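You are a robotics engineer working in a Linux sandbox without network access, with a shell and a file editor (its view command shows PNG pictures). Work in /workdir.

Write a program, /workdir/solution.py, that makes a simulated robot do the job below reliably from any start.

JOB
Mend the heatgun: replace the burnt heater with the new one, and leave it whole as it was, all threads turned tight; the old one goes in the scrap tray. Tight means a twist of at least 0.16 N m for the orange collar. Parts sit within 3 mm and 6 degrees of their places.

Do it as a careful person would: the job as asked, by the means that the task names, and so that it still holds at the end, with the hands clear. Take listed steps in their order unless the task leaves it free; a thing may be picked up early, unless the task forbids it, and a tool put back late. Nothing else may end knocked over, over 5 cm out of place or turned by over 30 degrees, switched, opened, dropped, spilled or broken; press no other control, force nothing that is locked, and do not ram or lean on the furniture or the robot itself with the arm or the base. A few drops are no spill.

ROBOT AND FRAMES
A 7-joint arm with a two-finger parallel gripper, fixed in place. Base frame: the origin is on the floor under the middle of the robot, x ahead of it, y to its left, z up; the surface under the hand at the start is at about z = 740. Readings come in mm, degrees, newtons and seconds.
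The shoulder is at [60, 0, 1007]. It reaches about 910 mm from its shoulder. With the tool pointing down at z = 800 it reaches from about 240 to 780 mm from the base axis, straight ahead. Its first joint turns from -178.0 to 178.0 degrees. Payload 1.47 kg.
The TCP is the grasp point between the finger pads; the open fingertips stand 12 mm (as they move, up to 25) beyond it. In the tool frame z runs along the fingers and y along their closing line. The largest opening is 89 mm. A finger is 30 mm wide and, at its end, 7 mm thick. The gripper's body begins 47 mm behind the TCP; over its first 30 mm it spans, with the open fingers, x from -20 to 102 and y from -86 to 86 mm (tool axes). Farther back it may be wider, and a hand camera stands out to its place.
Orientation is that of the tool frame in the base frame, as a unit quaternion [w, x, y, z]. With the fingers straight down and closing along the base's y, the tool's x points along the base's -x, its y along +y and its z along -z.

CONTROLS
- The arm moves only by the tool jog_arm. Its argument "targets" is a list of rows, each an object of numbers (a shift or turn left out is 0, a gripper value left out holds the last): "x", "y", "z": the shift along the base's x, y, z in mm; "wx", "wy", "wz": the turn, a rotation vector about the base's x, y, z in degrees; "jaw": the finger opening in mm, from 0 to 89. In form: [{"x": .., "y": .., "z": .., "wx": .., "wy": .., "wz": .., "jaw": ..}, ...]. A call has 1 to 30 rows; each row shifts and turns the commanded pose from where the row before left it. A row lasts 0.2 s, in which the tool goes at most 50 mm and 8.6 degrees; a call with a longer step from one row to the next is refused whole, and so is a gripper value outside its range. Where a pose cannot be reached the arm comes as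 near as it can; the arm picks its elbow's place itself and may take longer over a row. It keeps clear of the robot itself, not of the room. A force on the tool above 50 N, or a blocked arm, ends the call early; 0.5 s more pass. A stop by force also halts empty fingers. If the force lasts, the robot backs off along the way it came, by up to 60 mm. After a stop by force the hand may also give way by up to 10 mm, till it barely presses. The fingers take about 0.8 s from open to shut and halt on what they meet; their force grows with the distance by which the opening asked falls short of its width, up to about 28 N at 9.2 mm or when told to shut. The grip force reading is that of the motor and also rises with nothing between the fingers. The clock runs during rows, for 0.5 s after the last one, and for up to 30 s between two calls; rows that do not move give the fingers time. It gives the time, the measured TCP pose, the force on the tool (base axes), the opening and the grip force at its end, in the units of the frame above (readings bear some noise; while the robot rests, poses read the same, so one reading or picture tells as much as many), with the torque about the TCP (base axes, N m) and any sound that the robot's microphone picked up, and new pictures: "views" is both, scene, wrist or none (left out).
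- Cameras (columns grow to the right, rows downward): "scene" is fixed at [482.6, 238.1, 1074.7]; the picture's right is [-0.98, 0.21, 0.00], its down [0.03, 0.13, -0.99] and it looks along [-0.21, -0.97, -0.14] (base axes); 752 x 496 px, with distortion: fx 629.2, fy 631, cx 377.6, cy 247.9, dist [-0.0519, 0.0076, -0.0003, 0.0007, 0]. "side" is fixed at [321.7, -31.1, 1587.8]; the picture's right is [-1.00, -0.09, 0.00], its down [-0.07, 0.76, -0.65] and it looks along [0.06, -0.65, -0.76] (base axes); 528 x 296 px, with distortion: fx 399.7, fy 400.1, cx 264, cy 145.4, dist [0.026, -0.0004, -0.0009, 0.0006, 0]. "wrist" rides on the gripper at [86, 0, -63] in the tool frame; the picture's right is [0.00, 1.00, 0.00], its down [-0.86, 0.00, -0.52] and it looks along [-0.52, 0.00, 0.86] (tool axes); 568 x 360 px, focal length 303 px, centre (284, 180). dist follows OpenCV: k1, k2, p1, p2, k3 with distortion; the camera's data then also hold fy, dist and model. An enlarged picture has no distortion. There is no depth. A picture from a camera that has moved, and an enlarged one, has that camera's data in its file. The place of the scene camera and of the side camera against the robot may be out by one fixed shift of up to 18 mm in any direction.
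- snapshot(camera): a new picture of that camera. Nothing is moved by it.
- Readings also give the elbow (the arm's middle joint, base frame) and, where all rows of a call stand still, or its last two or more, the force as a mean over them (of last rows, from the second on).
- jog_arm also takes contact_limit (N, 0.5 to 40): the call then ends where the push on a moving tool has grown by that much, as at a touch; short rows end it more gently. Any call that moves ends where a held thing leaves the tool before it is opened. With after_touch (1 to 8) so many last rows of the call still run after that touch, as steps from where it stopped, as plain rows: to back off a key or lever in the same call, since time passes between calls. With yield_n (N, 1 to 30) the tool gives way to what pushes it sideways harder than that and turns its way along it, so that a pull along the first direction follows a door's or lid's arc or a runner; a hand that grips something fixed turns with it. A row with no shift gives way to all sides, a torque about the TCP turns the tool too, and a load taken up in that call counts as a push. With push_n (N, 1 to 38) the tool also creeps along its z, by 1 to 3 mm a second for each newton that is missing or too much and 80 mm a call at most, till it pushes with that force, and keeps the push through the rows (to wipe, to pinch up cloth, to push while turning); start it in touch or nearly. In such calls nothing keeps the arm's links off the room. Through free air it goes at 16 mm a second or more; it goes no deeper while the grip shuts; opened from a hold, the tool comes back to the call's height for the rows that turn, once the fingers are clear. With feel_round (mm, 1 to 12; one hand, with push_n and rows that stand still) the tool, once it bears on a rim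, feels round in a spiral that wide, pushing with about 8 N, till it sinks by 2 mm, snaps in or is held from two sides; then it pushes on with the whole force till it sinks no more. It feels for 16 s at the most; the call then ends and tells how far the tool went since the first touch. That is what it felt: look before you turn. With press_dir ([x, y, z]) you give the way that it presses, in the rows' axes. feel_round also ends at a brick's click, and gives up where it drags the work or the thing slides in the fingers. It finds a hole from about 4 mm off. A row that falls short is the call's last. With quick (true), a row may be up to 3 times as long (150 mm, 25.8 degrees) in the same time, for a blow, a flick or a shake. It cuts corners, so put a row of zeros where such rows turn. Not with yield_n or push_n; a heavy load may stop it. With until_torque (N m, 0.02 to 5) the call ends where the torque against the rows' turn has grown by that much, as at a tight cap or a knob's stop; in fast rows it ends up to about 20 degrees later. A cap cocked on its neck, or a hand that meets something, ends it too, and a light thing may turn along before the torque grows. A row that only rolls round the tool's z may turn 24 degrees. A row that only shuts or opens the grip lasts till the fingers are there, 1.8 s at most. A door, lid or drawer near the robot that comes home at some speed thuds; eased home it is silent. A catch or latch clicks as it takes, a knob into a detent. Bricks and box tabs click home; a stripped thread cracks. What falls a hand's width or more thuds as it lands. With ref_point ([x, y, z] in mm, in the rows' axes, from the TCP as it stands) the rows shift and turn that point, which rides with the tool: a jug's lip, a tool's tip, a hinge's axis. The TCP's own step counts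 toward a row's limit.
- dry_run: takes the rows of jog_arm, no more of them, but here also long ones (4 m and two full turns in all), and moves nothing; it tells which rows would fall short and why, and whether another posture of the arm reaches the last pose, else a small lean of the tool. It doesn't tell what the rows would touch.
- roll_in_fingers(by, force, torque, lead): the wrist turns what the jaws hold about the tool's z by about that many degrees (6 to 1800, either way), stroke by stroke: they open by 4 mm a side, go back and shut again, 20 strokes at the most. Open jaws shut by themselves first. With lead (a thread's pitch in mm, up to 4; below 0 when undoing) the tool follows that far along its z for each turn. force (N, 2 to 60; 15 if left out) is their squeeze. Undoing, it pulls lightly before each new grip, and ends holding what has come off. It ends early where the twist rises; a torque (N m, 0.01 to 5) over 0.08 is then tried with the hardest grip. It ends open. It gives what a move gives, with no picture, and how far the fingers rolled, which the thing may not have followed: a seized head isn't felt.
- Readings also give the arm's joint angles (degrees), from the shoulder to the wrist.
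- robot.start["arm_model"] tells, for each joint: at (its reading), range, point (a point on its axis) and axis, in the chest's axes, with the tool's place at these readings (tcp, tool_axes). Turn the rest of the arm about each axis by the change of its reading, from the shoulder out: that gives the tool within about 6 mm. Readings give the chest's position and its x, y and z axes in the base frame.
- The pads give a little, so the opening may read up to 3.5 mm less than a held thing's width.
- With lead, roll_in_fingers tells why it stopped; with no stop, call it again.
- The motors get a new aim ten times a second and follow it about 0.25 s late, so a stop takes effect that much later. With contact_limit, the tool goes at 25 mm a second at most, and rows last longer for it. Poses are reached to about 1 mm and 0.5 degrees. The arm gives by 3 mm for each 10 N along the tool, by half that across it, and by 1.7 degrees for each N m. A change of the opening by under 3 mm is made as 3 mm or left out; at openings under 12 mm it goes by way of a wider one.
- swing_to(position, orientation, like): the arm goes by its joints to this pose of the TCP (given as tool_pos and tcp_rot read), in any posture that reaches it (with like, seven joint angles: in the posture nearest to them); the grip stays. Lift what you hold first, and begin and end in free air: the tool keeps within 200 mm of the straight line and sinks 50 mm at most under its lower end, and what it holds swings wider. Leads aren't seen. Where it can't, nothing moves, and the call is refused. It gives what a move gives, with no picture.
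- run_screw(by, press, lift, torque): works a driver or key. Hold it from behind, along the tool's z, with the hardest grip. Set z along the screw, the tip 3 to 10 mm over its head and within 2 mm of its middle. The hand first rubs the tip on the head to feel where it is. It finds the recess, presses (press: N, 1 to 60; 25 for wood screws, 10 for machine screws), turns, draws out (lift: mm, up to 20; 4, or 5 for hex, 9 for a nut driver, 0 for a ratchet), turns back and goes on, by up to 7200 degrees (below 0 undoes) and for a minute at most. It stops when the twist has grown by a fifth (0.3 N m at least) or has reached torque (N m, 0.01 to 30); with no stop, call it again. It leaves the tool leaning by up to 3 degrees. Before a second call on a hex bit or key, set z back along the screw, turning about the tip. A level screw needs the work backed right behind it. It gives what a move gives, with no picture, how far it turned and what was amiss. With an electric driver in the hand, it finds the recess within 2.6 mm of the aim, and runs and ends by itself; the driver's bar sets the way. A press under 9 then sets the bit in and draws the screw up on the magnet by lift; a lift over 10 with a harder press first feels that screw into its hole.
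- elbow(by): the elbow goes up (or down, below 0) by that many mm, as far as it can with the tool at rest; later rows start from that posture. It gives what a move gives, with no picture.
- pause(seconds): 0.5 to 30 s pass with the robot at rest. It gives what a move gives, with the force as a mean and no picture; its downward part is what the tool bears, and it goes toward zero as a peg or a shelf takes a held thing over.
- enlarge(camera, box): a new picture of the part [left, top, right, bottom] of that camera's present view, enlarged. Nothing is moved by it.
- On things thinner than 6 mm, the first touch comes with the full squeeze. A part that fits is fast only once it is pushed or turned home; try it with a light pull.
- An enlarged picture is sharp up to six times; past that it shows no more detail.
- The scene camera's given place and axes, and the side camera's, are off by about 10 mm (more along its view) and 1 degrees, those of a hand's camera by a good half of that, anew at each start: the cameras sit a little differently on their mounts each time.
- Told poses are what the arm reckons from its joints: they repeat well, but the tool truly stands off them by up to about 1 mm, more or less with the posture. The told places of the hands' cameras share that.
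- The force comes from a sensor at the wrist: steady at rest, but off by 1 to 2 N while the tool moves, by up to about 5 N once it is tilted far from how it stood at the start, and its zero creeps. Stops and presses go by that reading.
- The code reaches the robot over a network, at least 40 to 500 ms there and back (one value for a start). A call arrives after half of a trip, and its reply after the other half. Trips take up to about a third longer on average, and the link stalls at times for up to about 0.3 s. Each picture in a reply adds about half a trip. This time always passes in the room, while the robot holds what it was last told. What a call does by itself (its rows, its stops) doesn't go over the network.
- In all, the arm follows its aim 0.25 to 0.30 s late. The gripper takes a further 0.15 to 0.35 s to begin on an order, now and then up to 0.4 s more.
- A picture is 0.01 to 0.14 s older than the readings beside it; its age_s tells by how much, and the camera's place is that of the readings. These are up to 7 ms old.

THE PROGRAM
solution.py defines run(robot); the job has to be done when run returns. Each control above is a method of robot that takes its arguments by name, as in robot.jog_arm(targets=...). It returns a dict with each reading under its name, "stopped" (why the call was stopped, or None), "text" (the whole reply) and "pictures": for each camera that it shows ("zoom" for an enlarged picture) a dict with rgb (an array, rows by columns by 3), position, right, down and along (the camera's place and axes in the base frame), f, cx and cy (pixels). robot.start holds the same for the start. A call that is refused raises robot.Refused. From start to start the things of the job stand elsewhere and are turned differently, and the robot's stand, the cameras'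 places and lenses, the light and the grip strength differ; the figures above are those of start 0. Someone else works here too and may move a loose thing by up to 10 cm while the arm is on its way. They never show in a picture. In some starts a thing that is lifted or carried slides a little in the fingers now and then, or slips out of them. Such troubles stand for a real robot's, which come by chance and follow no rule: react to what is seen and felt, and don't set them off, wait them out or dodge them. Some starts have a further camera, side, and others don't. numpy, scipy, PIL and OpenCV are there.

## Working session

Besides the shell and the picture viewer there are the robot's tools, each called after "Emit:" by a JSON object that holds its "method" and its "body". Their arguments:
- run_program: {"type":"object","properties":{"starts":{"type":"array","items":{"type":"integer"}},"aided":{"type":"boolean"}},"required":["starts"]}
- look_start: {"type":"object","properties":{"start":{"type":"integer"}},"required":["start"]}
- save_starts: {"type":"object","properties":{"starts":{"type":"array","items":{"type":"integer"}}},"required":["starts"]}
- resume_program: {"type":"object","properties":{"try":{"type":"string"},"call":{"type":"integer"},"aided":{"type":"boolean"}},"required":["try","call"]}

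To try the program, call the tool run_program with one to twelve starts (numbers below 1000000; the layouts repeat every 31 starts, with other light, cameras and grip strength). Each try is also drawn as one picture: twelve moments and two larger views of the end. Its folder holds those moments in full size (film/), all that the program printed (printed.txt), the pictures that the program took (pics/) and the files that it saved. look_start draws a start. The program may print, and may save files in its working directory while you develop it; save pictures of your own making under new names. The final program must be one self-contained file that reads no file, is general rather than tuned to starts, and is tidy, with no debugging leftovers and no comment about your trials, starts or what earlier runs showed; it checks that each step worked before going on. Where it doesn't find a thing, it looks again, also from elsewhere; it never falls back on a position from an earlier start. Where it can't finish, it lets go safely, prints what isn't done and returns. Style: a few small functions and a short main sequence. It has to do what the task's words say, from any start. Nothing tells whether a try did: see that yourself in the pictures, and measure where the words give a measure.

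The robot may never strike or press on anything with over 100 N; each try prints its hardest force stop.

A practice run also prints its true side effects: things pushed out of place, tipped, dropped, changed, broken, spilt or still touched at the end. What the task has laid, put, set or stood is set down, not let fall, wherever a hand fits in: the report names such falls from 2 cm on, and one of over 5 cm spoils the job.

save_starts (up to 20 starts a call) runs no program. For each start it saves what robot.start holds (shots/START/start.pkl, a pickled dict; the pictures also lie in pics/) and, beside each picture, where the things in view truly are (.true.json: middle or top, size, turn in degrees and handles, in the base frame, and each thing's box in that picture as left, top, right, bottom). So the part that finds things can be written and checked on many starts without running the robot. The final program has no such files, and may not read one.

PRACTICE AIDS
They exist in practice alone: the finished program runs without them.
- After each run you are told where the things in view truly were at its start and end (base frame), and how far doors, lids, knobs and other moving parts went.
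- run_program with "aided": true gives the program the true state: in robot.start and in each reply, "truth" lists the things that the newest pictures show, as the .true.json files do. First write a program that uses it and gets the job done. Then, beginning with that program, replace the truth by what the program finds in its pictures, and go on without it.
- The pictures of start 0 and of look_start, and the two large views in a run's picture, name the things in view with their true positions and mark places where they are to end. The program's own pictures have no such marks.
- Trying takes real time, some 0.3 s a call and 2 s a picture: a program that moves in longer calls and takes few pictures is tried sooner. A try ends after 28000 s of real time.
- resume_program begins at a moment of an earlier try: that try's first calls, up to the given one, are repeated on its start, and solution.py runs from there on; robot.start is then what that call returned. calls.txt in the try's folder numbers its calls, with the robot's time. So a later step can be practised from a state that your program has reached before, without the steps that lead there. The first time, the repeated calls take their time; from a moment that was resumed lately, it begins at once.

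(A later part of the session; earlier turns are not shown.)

Emit:
{"method": "run_program", "body": {"starts": [6,18,19,22,25,27,37,49,50,53,56,58], "aided": true}}

```text
start 6: the program ran to its end; ended at 18 s after 8 calls; force stops 0; side effects: none; picture: runs/011_start6/film.png
truly, at the start (base frame, mm): steel barrel middle [90.0, 628.0, 878.0], turned 0.0 degrees; heater middle [330.0, 649.0, 753.0], turned -129.0 degrees; orange collar middle [90.0, 628.0, 829.0], turned 0.0 degrees; gun scrap top [259.0, 471.0, 744.0], turned 29.0 degrees
truly, at the end (base frame, mm): steel barrel middle [90.0, 628.0, 878.0], turned 0.0 degrees; heater middle [327.0, 649.0, 753.0], turned 174.0 degrees; orange collar middle [90.0, 628.0, 829.0], turned 0.0 degrees; gun scrap top [259.0, 471.0, 744.0], turned 29.0 degrees; scrap tray middle [259.0, 471.0, 755.0], turned 29.0 degrees
start 0.0 [-162.8  332.7 1100. ] 88.8 0.1 ([330.0, 649.0, 753.0], array([ 492.8,  316.3, -347. ]), -129.0, 96) ([259.0, 471.0, 744.0], 29.0)  
look 3.0 [ 139.7  508.1 1080.6] 88.8 0.0 ([330.0, 649.0, 753.0], array([ 190.3,  140.9, -327.6]), -129.0, 96) ([259.0, 471.0, 744.0], 29.0)  
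above 5.2 [ 309.5  632.6 1007.4] 44.4 0.0 ([330.0, 649.0, 753.0], array([  20.5,   16.4, -254.4]), -129.0, 96) ([259.0, 471.0, 744.0], 29.0)  
near 7.0 [309.  632.6 867.8] 44.4 0.0 ([330.0, 649.0, 753.0], array([  21. ,   16.4, -114.8]), -129.0, 96) ([259.0, 471.0, 744.0], 29.0)  
at 8.6 [311.2 635.4 786.2] 45.6 2.7 ([330.0, 650.0, 753.0], array([ 18.8,  14.6, -33.2]), -153.0, 96) ([259.0, 471.0, 744.0], 29.0)  
lift 11.8 [309.6 631.9 838. ] 0.0 22.2 ([327.0, 649.0, 753.0], array([ 17.4,  17.1, -85. ]), 174.0, 96) ([259.0, 471.0, 744.0], 29.0)  
carried 17.8 [-109.8  430.9  978.3] 0.0 22.6 ([327.0, 649.0, 753.0], array([ 436.8,  218.1, -225.3]), 174.0, 96) ([259.0, 471.0, 744.0], 29.0)

start 18: the program ran to its end; ended at 21 s after 8 calls; force stops 0; side effects: gun heater is still touched; picture: runs/011_start18/film.png
truly, at the start (base frame, mm): steel barrel middle [628.0, -190.0, 878.0], turned -90.0 degrees; heater middle [522.0, -238.0, 753.0], turned -25.0 degrees; orange collar middle [628.0, -190.0, 829.0], turned -90.0 degrees; gun scrap top [500.0, -465.0, 744.0], turned -75.0 degrees; scrap tray middle [500.0, -465.0, 755.0], turned -75.0 degrees
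truly, at the end (base frame, mm): steel barrel middle [628.0, -190.0, 878.0], turned -90.0 degrees; heater middle [454.0, 13.0, 932.0], turned 18.0 degrees; orange collar middle [628.0, -190.0, 829.0], turned -90.0 degrees; gun scrap top [500.0, -465.0, 744.0], turned -75.0 degrees
start 0.0 [ 458.3 -164.8 1052. ] 88.8 0.1 ([522.0, -238.0, 753.0], array([  63.7,  -73.2, -299. ]), -25.0, 96) ([500.0, -465.0, 744.0], -75.0)  
look 4.9 [ 507.5 -239.7 1080.1] 88.8 0.2 ([522.0, -238.0, 753.0], array([  14.5,    1.7, -327.1]), -25.0, 96) ([500.0, -465.0, 744.0], -75.0)  
above 8.3 [ 522.3 -237.3  999.5] 44.9 0.1 ([522.0, -238.0, 753.0], array([  -0.3,   -0.7, -246.5]), -25.0, 96) ([500.0, -465.0, 744.0], -75.0)  
near 10.0 [ 522.5 -237.6  860.3] 44.9 0.0 ([522.0, -238.0, 753.0], array([  -0.5,   -0.4, -107.3]), -25.0, 96) ([500.0, -465.0, 744.0], -75.0)  
at 11.8 [ 523.  -239.7  787.7] 48.3 10.0 ([525.0, -240.0, 753.0], array([  2. ,  -0.3, -34.7]), -60.0, 96) ([500.0, -465.0, 744.0], -75.0)  
lift 15.4 [ 522.1 -237.7  830.1] 6.0 27.1 ([543.0, -246.0, 792.0], array([ 20.9,  -8.3, -38.1]), -76.0, 97) ([500.0, -465.0, 744.0], -75.0)  
carried 21.0 [447.2  -9.6 970. ] 6.0 27.4 ([453.0, 12.0, 932.0], array([  5.8,  21.6, -38. ]), 19.0, 97) ([500.0, -465.0, 744.0], -75.0)

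start 19: the program ran to its end; ended at 20 s after 8 calls; force stops 0; side effects: gun heater is still touched; picture: runs/011_start19/film.png
truly, at the start (base frame, mm): steel barrel middle [90.0, 628.0, 878.0], turned 0.0 degrees; heater middle [363.0, 596.0, 753.0], turned -36.0 degrees; orange collar middle [90.0, 628.0, 829.0], turned 0.0 degrees; gun scrap top [181.0, 756.0, 744.0], turned -25.0 degrees
truly, at the end (base frame, mm): steel barrel middle [90.0, 628.0, 878.0], turned 0.0 degrees; heater middle [-68.0, 445.0, 932.0], turned 50.0 degrees; orange collar middle [90.0, 628.0, 829.0], turned 0.0 degrees; gun scrap top [181.0, 756.0, 744.0], turned -25.0 degrees
start 0.0 [ 216.3  344.1 1111.9] 88.9 0.1 ([363.0, 596.0, 753.0], array([ 146.7,  251.9, -358.9]), -36.0, 96) ([181.0, 756.0, 744.0], -25.0)  
look 3.2 [ 139.5  508.1 1080.3] 88.9 0.1 ([363.0, 596.0, 753.0], array([ 223.5,   87.9, -327.3]), -36.0, 96) ([181.0, 756.0, 744.0], -25.0)  
above 5.8 [ 363.3  596.7 1000. ] 45.1 0.0 ([363.0, 596.0, 753.0], array([  -0.3,   -0.7, -247. ]), -36.0, 96) ([181.0, 756.0, 744.0], -25.0)  
near 7.5 [363.5 596.5 861.8] 45.1 0.0 ([363.0, 596.0, 753.0], array([  -0.5,   -0.5, -108.8]), -36.0, 96) ([181.0, 756.0, 744.0], -25.0)  
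at 9.6 [360.4 604.  786.6] 48.8 7.8 ([367.0, 596.0, 753.0], array([  6.6,  -8. , -33.6]), 22.0, 96) ([181.0, 756.0, 744.0], -25.0)  
lift 13.2 [363.  596.4 830.5] 5.9 26.7 ([380.0, 581.0, 792.0], array([ 17. , -15.4, -38.5]), 15.0, 96) ([181.0, 756.0, 744.0], -25.0)  
carried 19.8 [-90.2 447.7 969.8] 5.9 27.0 ([-68.0, 444.0, 932.0], array([ 22.2,  -3.7, -37.8]), 50.0, 96) ([181.0, 756.0, 744.0], -25.0)

start 22: the program ran to its end; ended at 18 s after 8 calls; force stops 0; side effects: none; picture: runs/011_start22/film.png
truly, at the start (base frame, mm): blue spacer middle [140.0, 628.0, 890.0], turned 0.0 degrees; steel barrel middle [140.0, 628.0, 878.0], turned 0.0 degrees; heater middle [43.0, 537.0, 753.0], turned -86.0 degrees; orange collar middle [140.0, 628.0, 829.0], turned 0.0 degrees; gun scrap top [476.0, 601.0, 744.0], turned 93.0 degrees
truly, at the end (base frame, mm): steel barrel middle [140.0, 628.0, 878.0], turned 0.0 degrees; heater middle [51.0, 515.0, 753.0], turned -9.0 degrees; orange collar middle [140.0, 628.0, 829.0], turned 0.0 degrees; gun scrap top [476.0, 601.0, 744.0], turned 93.0 degrees
start 0.0 [ 191.9  444.3 1157.5] 88.9 0.1 ([43.0, 537.0, 753.0], array([-148.9,   92.7, -404.5]), -86.0, 96) ([476.0, 601.0, 744.0], 93.0)  
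look 3.3 [ 189.9  508.1 1080.3] 88.9 0.1 ([43.0, 537.0, 753.0], array([-146.9,   28.9, -327.3]), -86.0, 96) ([476.0, 601.0, 744.0], 93.0)  
above 5.9 [  43.   537.1 1000.2] 45.1 0.1 ([43.0, 537.0, 753.0], array([   0. ,   -0.1, -247.2]), -86.0, 96) ([476.0, 601.0, 744.0], 93.0)  
near 7.5 [ 42.8 536.9 859.5] 45.1 0.0 ([43.0, 537.0, 753.0], array([   0.2,    0.1, -106.5]), -86.0, 96) ([476.0, 601.0, 744.0], 93.0)  
at 10.2 [ 42.1 547.8 788.3] 44.4 12.5 ([43.0, 535.0, 753.0], array([  0.9, -12.8, -35.3]), -87.0, 96) ([476.0, 601.0, 744.0], 93.0)  
lift 13.1 [ 42.4 536.6 830. ] 0.0 22.9 ([51.0, 515.0, 753.0], array([  8.6, -21.6, -77. ]), -9.0, 96) ([476.0, 601.0, 744.0], 93.0) stopped in row 3: the held thing left the tool; the commanded pose is now the measured one 
carried 17.7 [-40.2 448.1 969.9] 0.0 22.5 ([51.0, 515.0, 753.0], array([  91.2,   66.9, -216.9]), -9.0, 96) ([476.0, 601.0, 744.0], 93.0)

start 25: the program ran to its end; ended at 17 s after 8 calls; force stops 0; side effects: gun heater is still touched; picture: runs/011_start25/film.png
truly, at the start (base frame, mm): steel barrel middle [190.0, 628.0, 878.0], turned 0.0 degrees; heater middle [303.0, 504.0, 753.0], turned 139.0 degrees; orange collar middle [190.0, 628.0, 829.0], turned 0.0 degrees; gun scrap top [499.0, 697.0, 744.0], turned 27.0 degrees
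truly, at the end (base frame, mm): steel barrel middle [190.0, 628.0, 878.0], turned 0.0 degrees; heater middle [-13.0, 449.0, 933.0], turned 87.0 degrees; orange collar middle [190.0, 628.0, 829.0], turned 0.0 degrees; gun scrap top [499.0, 697.0, 744.0], turned 27.0 degrees; leaflet middle [161.0, 848.0, 873.0], turned -9.0 degrees
start 0.0 [ -77.3  456.2 1101. ] 88.7 0.1 ([303.0, 504.0, 753.0], array([ 380.3,   47.8, -348. ]), 139.0, 96) ([499.0, 697.0, 744.0], 27.0)  
look 3.2 [ 240.4  508.1 1080.7] 88.7 0.0 ([303.0, 504.0, 753.0], array([  62.6,   -4.1, -327.7]), 139.0, 96) ([499.0, 697.0, 744.0], 27.0)  
above 4.7 [ 303.4  504.  1000.2] 44.8 0.0 ([303.0, 504.0, 753.0], array([  -0.4,    0. , -247.2]), 139.0, 96) ([499.0, 697.0, 744.0], 27.0)  
near 6.2 [303.2 504.  859.8] 44.8 0.2 ([303.0, 504.0, 753.0], array([  -0.2,    0. , -106.8]), 139.0, 96) ([499.0, 697.0, 744.0], 27.0)  
at 8.8 [310.  506.5 784.5] 54.7 12.6 ([304.0, 509.0, 753.0], array([ -6. ,   2.5, -31.5]), 69.0, 96) ([499.0, 697.0, 744.0], 27.0)  
lift 12.3 [315.5 506.3 850.6] 6.1 27.3 ([297.0, 519.0, 813.0], array([-18.5,  12.7, -37.6]), 62.0, 96) ([499.0, 697.0, 744.0], 27.0)  
carried 17.2 [ 10.7 448.2 969.6] 6.1 26.6 ([-13.0, 449.0, 932.0], array([-23.7,   0.8, -37.6]), 87.0, 94) ([499.0, 697.0, 744.0], 27.0)

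start 27: the program ran to its end; ended at 17 s after 8 calls; force stops 0; side effects: gun heater is still touched; picture: runs/011_start27/film.png
truly, at the start (base frame, mm): steel barrel middle [628.0, -190.0, 878.0], turned -90.0 degrees; heater middle [560.0, -75.0, 753.0], turned -66.0 degrees; orange collar middle [628.0, -190.0, 829.0], turned -90.0 degrees; gun scrap top [780.0, -305.0, 744.0], turned 70.0 degrees
truly, at the end (base frame, mm): steel barrel middle [628.0, -190.0, 878.0], turned -90.0 degrees; heater middle [438.0, -31.0, 932.0], turned -55.0 degrees; orange collar middle [628.0, -190.0, 829.0], turned -90.0 degrees; gun scrap top [780.0, -305.0, 744.0], turned 70.0 degrees
start 0.0 [ 247.  -444.3 1132.9] 88.7 0.0 ([560.0, -75.0, 753.0], array([ 313. ,  369.3, -379.9]), -66.0, 96) ([780.0, -305.0, 744.0], 70.0)  
look 4.9 [ 509.1 -239.4 1079.9] 88.7 0.1 ([560.0, -75.0, 753.0], array([  50.9,  164.4, -326.9]), -66.0, 96) ([780.0, -305.0, 744.0], 70.0)  
above 6.8 [560.9 -74.7 999.8] 45.2 0.1 ([560.0, -75.0, 753.0], array([  -0.9,   -0.3, -246.8]), -66.0, 96) ([780.0, -305.0, 744.0], 70.0)  
near 8.3 [560.2 -75.2 859.6] 45.2 0.0 ([560.0, -75.0, 753.0], array([  -0.2,    0.2, -106.6]), -66.0, 96) ([780.0, -305.0, 744.0], 70.0)  
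at 10.1 [567.8 -73.6 786.1] 50.8 12.4 ([568.0, -87.0, 753.0], array([  0.2, -13.4, -33.1]), 4.0, 96) ([780.0, -305.0, 744.0], 70.0)  
lift 13.3 [559.8 -74.4 829.6] 6.1 27.5 ([566.0, -96.0, 792.0], array([  6.2, -21.6, -37.6]), -14.0, 97) ([780.0, -305.0, 744.0], 70.0)  
carried 17.3 [447.9 -10.  969.8] 6.1 27.1 ([437.0, -31.0, 932.0], array([-10.9, -21. , -37.8]), -55.0, 96) ([780.0, -305.0, 744.0], 70.0)

start 37: the program ran to its end; ended at 19 s after 8 calls; force stops 0; side effects: none; picture: runs/011_start37/film.png
truly, at the start (base frame, mm): steel barrel middle [90.0, 628.0, 878.0], turned 0.0 degrees; heater middle [330.0, 649.0, 753.0], turned -129.0 degrees; orange collar middle [90.0, 628.0, 829.0], turned 0.0 degrees; gun scrap top [259.0, 471.0, 744.0], turned 29.0 degrees; scrap tray middle [259.0, 471.0, 755.0], turned 29.0 degrees
truly, at the end (base frame, mm): steel barrel middle [90.0, 628.0, 878.0], turned 0.0 degrees; heater middle [327.0, 648.0, 753.0], turned 176.0 degrees; orange collar middle [90.0, 628.0, 829.0], turned 0.0 degrees; gun scrap top [259.0, 471.0, 744.0], turned 29.0 degrees; scrap tray middle [259.0, 471.0, 755.0], turned 29.0 degrees
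start 0.0 [ 120.7  358.8 1083.9] 88.9 0.1 ([330.0, 649.0, 753.0], array([ 209.3,  290.2, -330.9]), -129.0, 96) ([259.0, 471.0, 744.0], 29.0)  
look 3.3 [ 140.   507.8 1080.1] 88.9 0.0 ([330.0, 649.0, 753.0], array([ 190. ,  141.2, -327.1]), -129.0, 96) ([259.0, 471.0, 744.0], 29.0)  
above 5.6 [ 309.2  633.6 1007.1] 44.8 0.0 ([330.0, 649.0, 753.0], array([  20.8,   15.4, -254.1]), -129.0, 96) ([259.0, 471.0, 744.0], 29.0)  
near 7.5 [309.  632.9 868.1] 44.8 0.1 ([330.0, 649.0, 753.0], array([  21. ,   16.1, -115.1]), -129.0, 96) ([259.0, 471.0, 744.0], 29.0)  
at 9.3 [310.3 636.3 785.8] 46.0 1.8 ([329.0, 650.0, 753.0], array([ 18.7,  13.7, -32.8]), -167.0, 96) ([259.0, 471.0, 744.0], 29.0)  
lift 12.9 [309.1 632.4 838.4] 0.0 14.7 ([327.0, 648.0, 753.0], array([ 17.9,  15.6, -85.4]), 176.0, 96) ([259.0, 471.0, 744.0], 29.0)  
carried 19.1 [-111.   431.9  978. ] 0.0 14.4 ([327.0, 648.0, 753.0], array([ 438. ,  216.1, -225. ]), 176.0, 96) ([259.0, 471.0, 744.0], 29.0)

start 49: the program ran to its end; ended at 54 s after 26 calls; force stops 2, the hardest at 56 N; side effects: gun heater is still touched; picture: runs/011_start49/film.png
truly, at the start (base frame, mm): steel barrel middle [628.0, -190.0, 878.0], turned -90.0 degrees; heater middle [522.0, -238.0, 753.0], turned -25.0 degrees; orange collar middle [628.0, -190.0, 829.0], turned -90.0 degrees; gun scrap top [500.0, -465.0, 744.0], turned -75.0 degrees
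truly, at the end (base frame, mm): steel barrel middle [628.0, -190.0, 878.0], turned -90.0 degrees; heater middle [540.0, 53.0, 933.0], turned -21.0 degrees; orange collar middle [628.0, -190.0, 829.0], turned -90.0 degrees; gun scrap top [500.0, -465.0, 744.0], turned -75.0 degrees; leaflet middle [881.0, -136.0, 873.0], turned -99.0 degrees
 ([522.0, -238.0, 753.0], array([ 370.4,  118.9, -328.5]), -25.0, 96) ([500.0, -465.0, 744.0], -75.0)  
look 5.0 [ 508.6 -239.5 1079.8] 88.8 0.1 ([522.0, -238.0, 753.0], array([  13.4,    1.5, -326.8]), -25.0, 96) ([500.0, -465.0, 744.0], -75.0)  
above 8.3 [ 522.2 -237.4 1000.5] 45.2 0.0 ([522.0, -238.0, 753.0], array([  -0.2,   -0.6, -247.5]), -25.0, 96) ([500.0, -465.0, 744.0], -75.0)  
near 9.9 [ 522.  -238.   860.1] 45.2 0.2 ([522.0, -238.0, 753.0], array([   0. ,    0. , -107.1]), -25.0, 96) ([500.0, -465.0, 744.0], -75.0)  
at 11.6 [ 524.4 -240.3  792. ] 49.5 12.6 ([523.0, -240.0, 753.0], array([ -1.4,   0.3, -39. ]), -61.0, 95) ([500.0, -465.0, 744.0], -75.0)  
lift 13.9 [ 521.3 -238.5  851.8] 44.8 0.1 ([539.0, -247.0, 753.0], array([ 17.7,  -8.5, -98.8]), -81.0, 96) ([500.0, -465.0, 744.0], -75.0)  
carried 19.4 [448.5 -10.  966.7] 44.8 0.1 ([539.0, -247.0, 753.0], array([  90.5, -237. , -213.7]), -81.0, 96) ([500.0, -465.0, 744.0], -75.0)  
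down 22.1 [448.5 -10.  768. ] 44.8 0.1 ([539.0, -247.0, 753.0], array([  90.5, -237. ,  -15. ]), -81.0, 96) ([500.0, -465.0, 744.0], -75.0)  
left 24.5 [447.9 -10.4 848.2] 44.8 0.2 ([539.0, -247.0, 753.0], array([  91.1, -236.6,  -95.2]), -81.0, 96) ([500.0, -465.0, 744.0], -75.0)  
at 28.3 [ 539.9 -247.2  766.6] 44.8 0.1 ([539.0, -249.0, 753.0], array([ -0.9,  -1.8, -13.6]), 42.0, 96) ([500.0, -465.0, 744.0], -75.0)  
lift 31.5 [ 539.1 -247.1  826.2] 21.5 28.2 ([539.0, -247.0, 813.0], array([ -0.1,   0.1, -13.2]), 47.0, 96) ([500.0, -465.0, 744.0], -75.0)  
carried 36.3 [508.6  29.6 966.6] 21.5 27.9 ([509.0, 30.0, 953.0], array([  0.4,   0.4, -13.6]), 19.0, 96) ([500.0, -465.0, 744.0], -75.0)  
down 39.1 [508.5  29.6 768.6] 21.5 27.8 ([509.0, 30.0, 755.0], array([  0.5,   0.4, -13.6]), 19.0, 96) ([500.0, -465.0, 744.0], -75.0)  
left 42.5 [508.3  29.9 848.7] 45.2 0.0 ([508.0, 27.0, 753.0], array([ -0.3,  -2.9, -95.7]), -52.0, 96) ([500.0, -465.0, 744.0], -75.0)  
at 46.6 [514.7  39.1 786.2] 44.0 8.1 ([511.0, 28.0, 753.0], array([ -3.7, -11.1, -33.2]), 58.0, 96) ([500.0, -465.0, 744.0], -75.0) stopped in row 4: the force on the tool passed its limit at 54 N (the readings are from after the stop); the commanded pose is now the measured one 
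lift 49.8 [513.9  37.9 844.3] 6.0 27.0 ([512.0, 6.0, 809.0], array([ -1.9, -31.9, -35.3]), 35.0, 93) ([500.0, -465.0, 744.0], -75.0)  
carried 54.2 [567.8  68.8 968.2] 6.0 28.0 ([540.0, 53.0, 933.0], array([-27.8, -15.8, -35.2]), -21.0, 92) ([500.0, -465.0, 744.0], -75.0)

start 50: the program ran to its end; ended at 20 s after 8 calls; force stops 0; side effects: none; picture: runs/011_start50/film.png
truly, at the start (base frame, mm): steel barrel middle [90.0, 628.0, 878.0], turned 0.0 degrees; heater middle [363.0, 596.0, 753.0], turned -36.0 degrees; orange collar middle [90.0, 628.0, 829.0], turned 0.0 degrees; gun scrap top [181.0, 756.0, 744.0], turned -25.0 degrees
truly, at the end (base frame, mm): steel barrel middle [90.0, 628.0, 878.0], turned 0.0 degrees; heater middle [300.0, 649.0, 753.0], turned 13.0 degrees; orange collar middle [90.0, 628.0, 829.0], turned 0.0 degrees; gun scrap top [181.0, 756.0, 744.0], turned -25.0 degrees; scrap tray middle [181.0, 756.0, 755.0], turned -25.0 degrees; leaflet middle [162.0, 965.0, 873.0], turned 2.0 degrees
start 0.0 [  38.7  461.6 1116.6] 88.8 0.0 ([363.0, 596.0, 753.0], array([ 324.3,  134.4, -363.6]), -36.0, 96) ([181.0, 756.0, 744.0], -25.0)  
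look 3.1 [ 139.7  507.7 1079.2] 88.8 0.0 ([363.0, 596.0, 753.0], array([ 223.3,   88.3, -326.2]), -36.0, 96) ([181.0, 756.0, 744.0], -25.0)  
above 6.4 [ 362.1  595.6 1000.3] 45.2 0.1 ([363.0, 596.0, 753.0], array([   0.9,    0.4, -247.3]), -36.0, 96) ([181.0, 756.0, 744.0], -25.0)  
near 9.0 [362.7 596.3 861. ] 45.2 0.0 ([363.0, 596.0, 753.0], array([   0.3,   -0.3, -108. ]), -36.0, 96) ([181.0, 756.0, 744.0], -25.0)  
at 12.2 [363.2 602.4 784.8] 54.0 4.2 ([368.0, 597.0, 753.0], array([  4.8,  -5.4, -31.8]), 33.0, 96) ([181.0, 756.0, 744.0], -25.0)  
lift 16.1 [363.  596.  829.8] 6.0 27.0 ([380.0, 581.0, 792.0], array([ 17. , -15. , -37.8]), 33.0, 96) ([181.0, 756.0, 744.0], -25.0)  
carried 19.7 [339.7 589.  970. ] 0.0 20.7 ([300.0, 649.0, 753.0], array([ -39.7,   60. , -217. ]), 13.0, 96) ([181.0, 756.0, 744.0], -25.0) stopped in row 1: the held thing left the tool; the commanded pose is now the measured one thud

start 53: the program ran to its end; ended at 19 s after 8 calls; force stops 0; side effects: gun heater is still touched; picture: runs/011_start53/film.png
truly, at the start (base frame, mm): steel barrel middle [140.0, 628.0, 878.0], turned 0.0 degrees; heater middle [43.0, 537.0, 753.0], turned -86.0 degrees; orange collar middle [140.0, 628.0, 829.0], turned 0.0 degrees; gun scrap top [476.0, 601.0, 744.0], turned 93.0 degrees
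truly, at the end (base frame, mm): steel barrel middle [140.0, 628.0, 878.0], turned 0.0 degrees; heater middle [-18.0, 446.0, 932.0], turned 51.0 degrees; orange collar middle [140.0, 628.0, 829.0], turned 0.0 degrees; gun scrap top [476.0, 601.0, 744.0], turned 93.0 degrees
start 0.0 [ 335.8  282.2 1151. ] 88.8 0.0 ([43.0, 537.0, 753.0], array([-292.8,  254.8, -398. ]), -86.0, 96) ([476.0, 601.0, 744.0], 93.0)  
look 3.2 [ 190.   508.5 1080.5] 88.8 0.0 ([43.0, 537.0, 753.0], array([-147. ,   28.5, -327.5]), -86.0, 96) ([476.0, 601.0, 744.0], 93.0)  
above 5.8 [ 42.6 536.9 999.6] 45.1 0.1 ([43.0, 537.0, 753.0], array([   0.4,    0.1, -246.6]), -86.0, 96) ([476.0, 601.0, 744.0], 93.0)  
near 7.2 [ 42.7 537.6 860.9] 45.1 0.0 ([43.0, 537.0, 753.0], array([   0.3,   -0.6, -107.9]), -86.0, 96) ([476.0, 601.0, 744.0], 93.0)  
at 10.2 [ 44.2 543.9 786.3] 46.3 0.4 ([45.0, 535.0, 753.0], array([  0.8,  -8.9, -33.3]), -29.0, 96) ([476.0, 601.0, 744.0], 93.0)  
lift 14.2 [ 42.7 536.9 829.8] 6.5 27.1 ([44.0, 514.0, 792.0], array([  1.3, -22.9, -37.8]), -27.0, 96) ([476.0, 601.0, 744.0], 93.0)  
carried 18.8 [-40.4 448.3 970. ] 6.0 26.8 ([-18.0, 446.0, 932.0], array([ 22.4,  -2.3, -38. ]), 51.0, 96) ([476.0, 601.0, 744.0], 93.0)

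start 56: the program ran to its end; ended at 18 s after 8 calls; force stops 0; side effects: gun heater is still touched; picture: runs/011_start56/film.png
truly, at the start (base frame, mm): steel barrel middle [190.0, 628.0, 878.0], turned 0.0 degrees; heater middle [303.0, 504.0, 753.0], turned 139.0 degrees; orange collar middle [190.0, 628.0, 829.0], turned 0.0 degrees; gun scrap top [499.0, 697.0, 744.0], turned 27.0 degrees
truly, at the end (base frame, mm): steel barrel middle [190.0, 628.0, 878.0], turned 0.0 degrees; heater middle [-14.0, 450.0, 932.0], turned 115.0 degrees; orange collar middle [190.0, 628.0, 829.0], turned 0.0 degrees; gun scrap top [499.0, 697.0, 744.0], turned 27.0 degrees; leaflet middle [161.0, 848.0, 873.0], turned -9.0 degrees
start 0.0 [  13.   380.1 1061.7] 88.8 0.0 ([303.0, 504.0, 753.0], array([ 290. ,  123.9, -308.7]), 139.0, 96) ([499.0, 697.0, 744.0], 27.0)  
look 3.3 [ 240.1  507.7 1080. ] 88.8 0.0 ([303.0, 504.0, 753.0], array([  62.9,   -3.7, -327. ]), 139.0, 96) ([499.0, 697.0, 744.0], 27.0)  
above 5.4 [ 302.5  503.9 1000.2] 45.3 0.0 ([303.0, 504.0, 753.0], array([   0.5,    0.1, -247.2]), 139.0, 96) ([499.0, 697.0, 744.0], 27.0)  
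near 7.2 [302.6 503.2 859.2] 45.3 0.1 ([303.0, 504.0, 753.0], array([   0.4,    0.8, -106.2]), 139.0, 96) ([499.0, 697.0, 744.0], 27.0)  
at 9.1 [315.4 504.  786.7] 50.4 11.4 ([304.0, 509.0, 753.0], array([-11.4,   5. , -33.7]), 70.0, 96) ([499.0, 697.0, 744.0], 27.0)  
lift 12.9 [302.5 503.2 830.2] 6.0 27.0 ([284.0, 517.0, 791.0], array([-18.5,  13.8, -39.2]), 88.0, 97) ([499.0, 697.0, 744.0], 27.0)  
carried 18.0 [  9.4 447.7 969.9] 6.0 26.7 ([-14.0, 450.0, 931.0], array([-23.4,   2.3, -38.9]), 115.0, 96) ([499.0, 697.0, 744.0], 27.0)

start 58: the program ran to its end; ended at 12 s after 8 calls; force stops 0; side effects: none; picture: runs/011_start58/film.png
truly, at the start (base frame, mm): steel barrel middle [628.0, -190.0, 878.0], turned -90.0 degrees; heater middle [560.0, -75.0, 753.0], turned -66.0 degrees; orange collar middle [628.0, -190.0, 829.0], turned -90.0 degrees; gun scrap top [780.0, -305.0, 744.0], turned 70.0 degrees
truly, at the end (base frame, mm): steel barrel middle [628.0, -190.0, 878.0], turned -90.0 degrees; heater middle [560.0, -75.0, 753.0], turned -66.0 degrees; orange collar middle [628.0, -190.0, 829.0], turned -90.0 degrees; gun scrap top [780.0, -305.0, 744.0], turned 70.0 degrees
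start 0.0 [ 368.2  109.1 1106.6] 88.9 0.1 ([560.0, -75.0, 753.0], array([ 191.8, -184.1, -353.6]), -66.0, 96) ([780.0, -305.0, 744.0], 70.0)  
look 2.5 [ 424.2  -29.8 1096.3] 88.9 0.1 ([560.0, -75.0, 753.0], array([ 135.8,  -45.2, -343.3]), -66.0, 96) ([780.0, -305.0, 744.0], 70.0)  
above 4.1 [ 424.4  -29.6 1095.9] 45.4 0.1 ([560.0, -75.0, 753.0], array([ 135.6,  -45.4, -342.9]), -66.0, 96) ([780.0, -305.0, 744.0], 70.0)  
near 5.1 [ 423.3  -30.  1049.4] 45.4 0.2 ([560.0, -75.0, 753.0], array([ 136.7,  -45. , -296.4]), -66.0, 96) ([780.0, -305.0, 744.0], 70.0)  
at 5.9 [ 423.1  -30.  1047.4] 45.4 0.1 ([560.0, -75.0, 753.0], array([ 136.9,  -45. , -294.4]), -66.0, 96) ([780.0, -305.0, 744.0], 70.0)  
lift 8.9 [ 423.5  -30.  1099.8] 0.0 22.7 ([560.0, -75.0, 753.0], array([ 136.5,  -45. , -346.8]), -66.0, 96) ([780.0, -305.0, 744.0], 70.0)  
carried 11.5 [ 310.9   35.5 1099.3] 0.0 22.7 ([560.0, -75.0, 753.0], array([ 249.1, -110.5, -346.3]), -66.0, 96) ([780.0, -305.0, 744.0], 70.0)
```

```bash
cd /workdir && ls && cat ex/lib.py && cat dev.py && cat kin.py && cat mont.py && cat mk.sh
```

```text
dev.py
ex
kin.py
mk.sh
mont.py
pics
runs
shots
solution.py
start0
v
import numpy as np, cv2
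from scipy.spatial.transform import Rotation as Rot
np.set_printoptions(precision=2,suppress=True,linewidth=160)
def rz(a): return Rot.from_euler('z',a,degrees=True).as_matrix()
def aim(head,tilt=0.,roll=0.):
    """tool leaning toward heading by tilt, camera on the far/upper side"""
    return rz(head)@Rot.from_euler('y',-tilt,degrees=True).as_matrix()@np.diag([1.,-1,-1])@rz(roll)
def qmat(q): return Rot.from_quat([q[1],q[2],q[3],q[0]]).as_matrix()
def matq(R):
    q=Rot.from_matrix(R).as_quat(); return [float(q[3]),float(q[0]),float(q[1]),float(q[2])]
class A:
    def __init__(s,robot):
        s.robot=robot; s.take(robot.start,True)
    def take(s,r,sync=False):
        s.r=r; s.mp=np.array(r['tool_pos']); s.mR=qmat(r['tcp_rot'])
        if sync or r['stopped']: s.p,s.R=s.mp.copy(),s.mR.copy()
        return r
    def show(s,tag=''):
        r=s.r
        print(tag,'t',r['time_s'],'p',s.mp,'dp',s.mp-s.p,'F',r['wrist_force'],'T',r['ft_torque'],'w',r['grip_width'],r['finger_force'],'q',[round(x) for x in r['joint angles']],(r['stopped'] or '')[:60],r.get('heard',''))
    def rows(s,p,R,v=40,w=8):
        d=p-s.p; rv=Rot.from_matrix(R@s.R.T).as_rotvec(degrees=True)
        n=max(1,int(np.ceil(max(np.linalg.norm(d)/v,np.linalg.norm(rv)/w))))
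        c=np.round(np.outer(np.arange(n+1)/n,np.r_[d,rv]),1)
        return [dict(zip(('x','y','z','wx','wy','wz'),map(float,np.round(x,1)))) for x in np.diff(c,axis=0)]
    def go(s,p=None,R=None,v=40,w=8,tag='go',jaw=None,still=0,**kw):
        p=s.p if p is None else np.array(p,float); R=s.R if R is None else R
        rows=s.rows(p,R,v,w)+[{} for _ in range(still)]
        if jaw is not None: rows[0]['jaw']=jaw
        s.p,s.R=p,R
        for i in range(0,len(rows),30):
            r=s.take(s.robot.jog_arm(targets=rows[i:i+30],**kw))
            if r['stopped']: break
        s.show(tag); return r
    def by(s,d,**kw): return s.go(s.p+np.array(d,float),**kw)
    def jaw(s,w,**kw):
        r=s.take(s.robot.jog_arm(targets=[{'jaw':w},{},{}],**kw)); s.show('jaw'); return r
    def swing(s,p,R,like=None):
        kw={} if like is None else {'like':[float(x) for x in like]}
        r=s.take(s.robot.swing_to(position=[float(x) for x in p],orientation=matq(R),**kw))
        if not r['stopped']: s.p,s.R=np.array(p,float),R
        s.show('swing'); return r
    def zoom(s,P,half,cam='wrist'):
        c=s.robot.snapshot(camera=cam)['pictures'][cam]
        d=np.array(P)-c['position']; z=d@c['along']; u=c['cx']+c['f']*(d@c['right'])/z; v=c['cy']+c['f']*(d@c['down'])/z
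        h=half*c['f']/z; H,W=c['rgb'].shape[:2]
        box=[int(max(0,u-h*W/H)),int(max(0,v-h)),int(min(W,u+h*W/H)),int(min(H,v+h))]
        return s.robot.enlarge(camera=cam,box=box)
def find(r,name):
    for t in r.get('truth',[]):
        if t['name']==name: return t
def stroke(a,g,by,dz=0,w=7.5,tag='stroke',**kw):
    n=int(np.ceil(abs(by)/w)); rows=[]; p=a.p.copy()
    for i in range(n):
        p2=g+rz(by*(i+1)/n)@(a.p-g)+[0,0,dz*(i+1)/n]; d=np.round(p2-p,1); p=p+d
        rows.append(dict(x=float(d[0]),y=float(d[1]),z=float(d[2]),wz=by/n))
    a.p=p; a.R=rz(by)@a.R
    r=a.take(a.robot.jog_arm(targets=rows,**kw)); a.show(tag); return r
def tr(a,*names):
    for t in a.r.get('truth',[]):
        if (t['name'] in names if names else 'scrap' not in t['name'] and t['name']!='leaflet'): print('   ',t['name'],t['centre'],t['yaw'],t['tilt'])
def sync(a): a.p,a.R=a.mp.copy(),a.mR.copy()

def extra(r): print('   EXTRA',{k:v for k,v in r.items() if k not in ('text','time_s','tool_pos','tcp_rot','wrist_force','ft_torque','grip_width','finger_force','joint angles','elbow',"joints allow a turn about the tool's z of",'chest position','chest axes','truth','pictures')})
import pickle,json,glob,numpy as np,cv2
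from mont import mont
def start(i): return pickle.load(open(f'/workdir/shots/{i}/start.pkl','rb'))
def truth(i):
    th={}
    for f in glob.glob(f'/workdir/shots/{i}/pics/*.true.json'):
        for t in json.load(open(f))['things']: th[t['name']]=t
    return th
def load(png):
    d=json.load(open(png[:-4]+'.json'))
    d={k:(np.array(v) if isinstance(v,list) else v) for k,v in d.items()}
    d['rgb']=cv2.imread(png)[:,:,::-1].copy(); return d
def proj(c,P):
    d=np.asarray(P,float)-c['position']; z=d@c['along']; x=d@c['right']/z; y=d@c['down']/z
    if 'dist' in c:
        k1,k2,p1,p2,k3=c['dist']; r=x*x+y*y; s=1+k1*r+k2*r*r+k3*r**3
        x,y=x*s+2*p1*x*y+p2*(r+2*x*x),y*s+p1*(r+2*y*y)+2*p2*x*y
    return np.stack([c['cx']+c['f']*x,c['cy']+c.get('fy',c['f'])*y],-1)
from dev import *
import sys; sys.path.insert(0,'/workdir/ex')
from lib import *
class Kin:
    def __init__(s,st):
        m=st['arm_model']; o=np.array(st['chest position'])
        s.at=np.array(m['at']); s.rng=np.array(m['range']); s.pt=np.array(m['point'])+o; s.ax=np.array(m['axis']); s.ax/=np.linalg.norm(s.ax,axis=1)[:,None]
        s.tcp=np.array(m['tcp'])+o; s.R=np.array(m['tool_axes']).T
    def fk(s,q):
        R=np.eye(3); t=np.zeros(3); P=[];X=[]
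        Rs=Rot.from_rotvec(s.ax*np.radians(np.array(q)-s.at)[:,None]).as_matrix()
        for i in range(7):
            P.append(R@s.pt[i]+t); X.append(R@s.ax[i])
            t=t+R@(s.pt[i]-Rs[i]@s.pt[i]); R=R@Rs[i]
        return R@s.tcp+t,R@s.R,np.array(P),np.array(X)
    def ik(s,p,R,q,n=60):
        q=np.array(q,float)
        for _ in range(n):
            t,Rt,P,X=s.fk(q)
            e=np.r_[p-t,200*Rot.from_matrix(R@Rt.T).as_rotvec()]
            if np.linalg.norm(e)<.2: break
            J=np.r_[np.cross(X,t-P).T,200*X.T]
            dq=np.degrees(J.T@np.linalg.solve(J@J.T+100*np.eye(6),e)); dq*=min(1,15/abs(dq).max())
            q=np.clip(q+dq,s.rng[:,0],s.rng[:,1])
        return q,np.linalg.norm(e)
import sys,cv2,numpy as np
def mont(ims,cols,out,labels=None,size=None):
    if size is None:
        h=max(i.shape[0] for i in ims); w=max(i.shape[1] for i in ims)
    else: w,h=size
    rows=(len(ims)+cols-1)//cols
    M=np.zeros((rows*h,cols*w,3),np.uint8)
    for k,i in enumerate(ims):
        if size is not None:
            s=min(w/i.shape[1],h/i.shape[0]); i=cv2.resize(i,(int(i.shape[1]*s),int(i.shape[0]*s)),interpolation=cv2.INTER_AREA if s<1 else cv2.INTER_CUBIC)
        i=i.copy()
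        if labels: cv2.putText(i,str(labels[k]),(4,18),0,0.6,(0,255,255),2)
        M[k//cols*h:k//cols*h+i.shape[0],k%cols*w:k%cols*w+i.shape[1]]=i
    cv2.imwrite(out,M)
if __name__=='__main__':
    out,cols,w,h=sys.argv[1],int(sys.argv[2]),int(sys.argv[3]),int(sys.argv[4])
    fs=sys.argv[5:]
    mont([cv2.imread(f) for f in fs],cols,out,[f.replace('/pics','').replace('.png','')[-26:] for f in fs],(w,h))
cat /workdir/ex/lib.py /workdir/ex/$1.py > /workdir/solution.py
```

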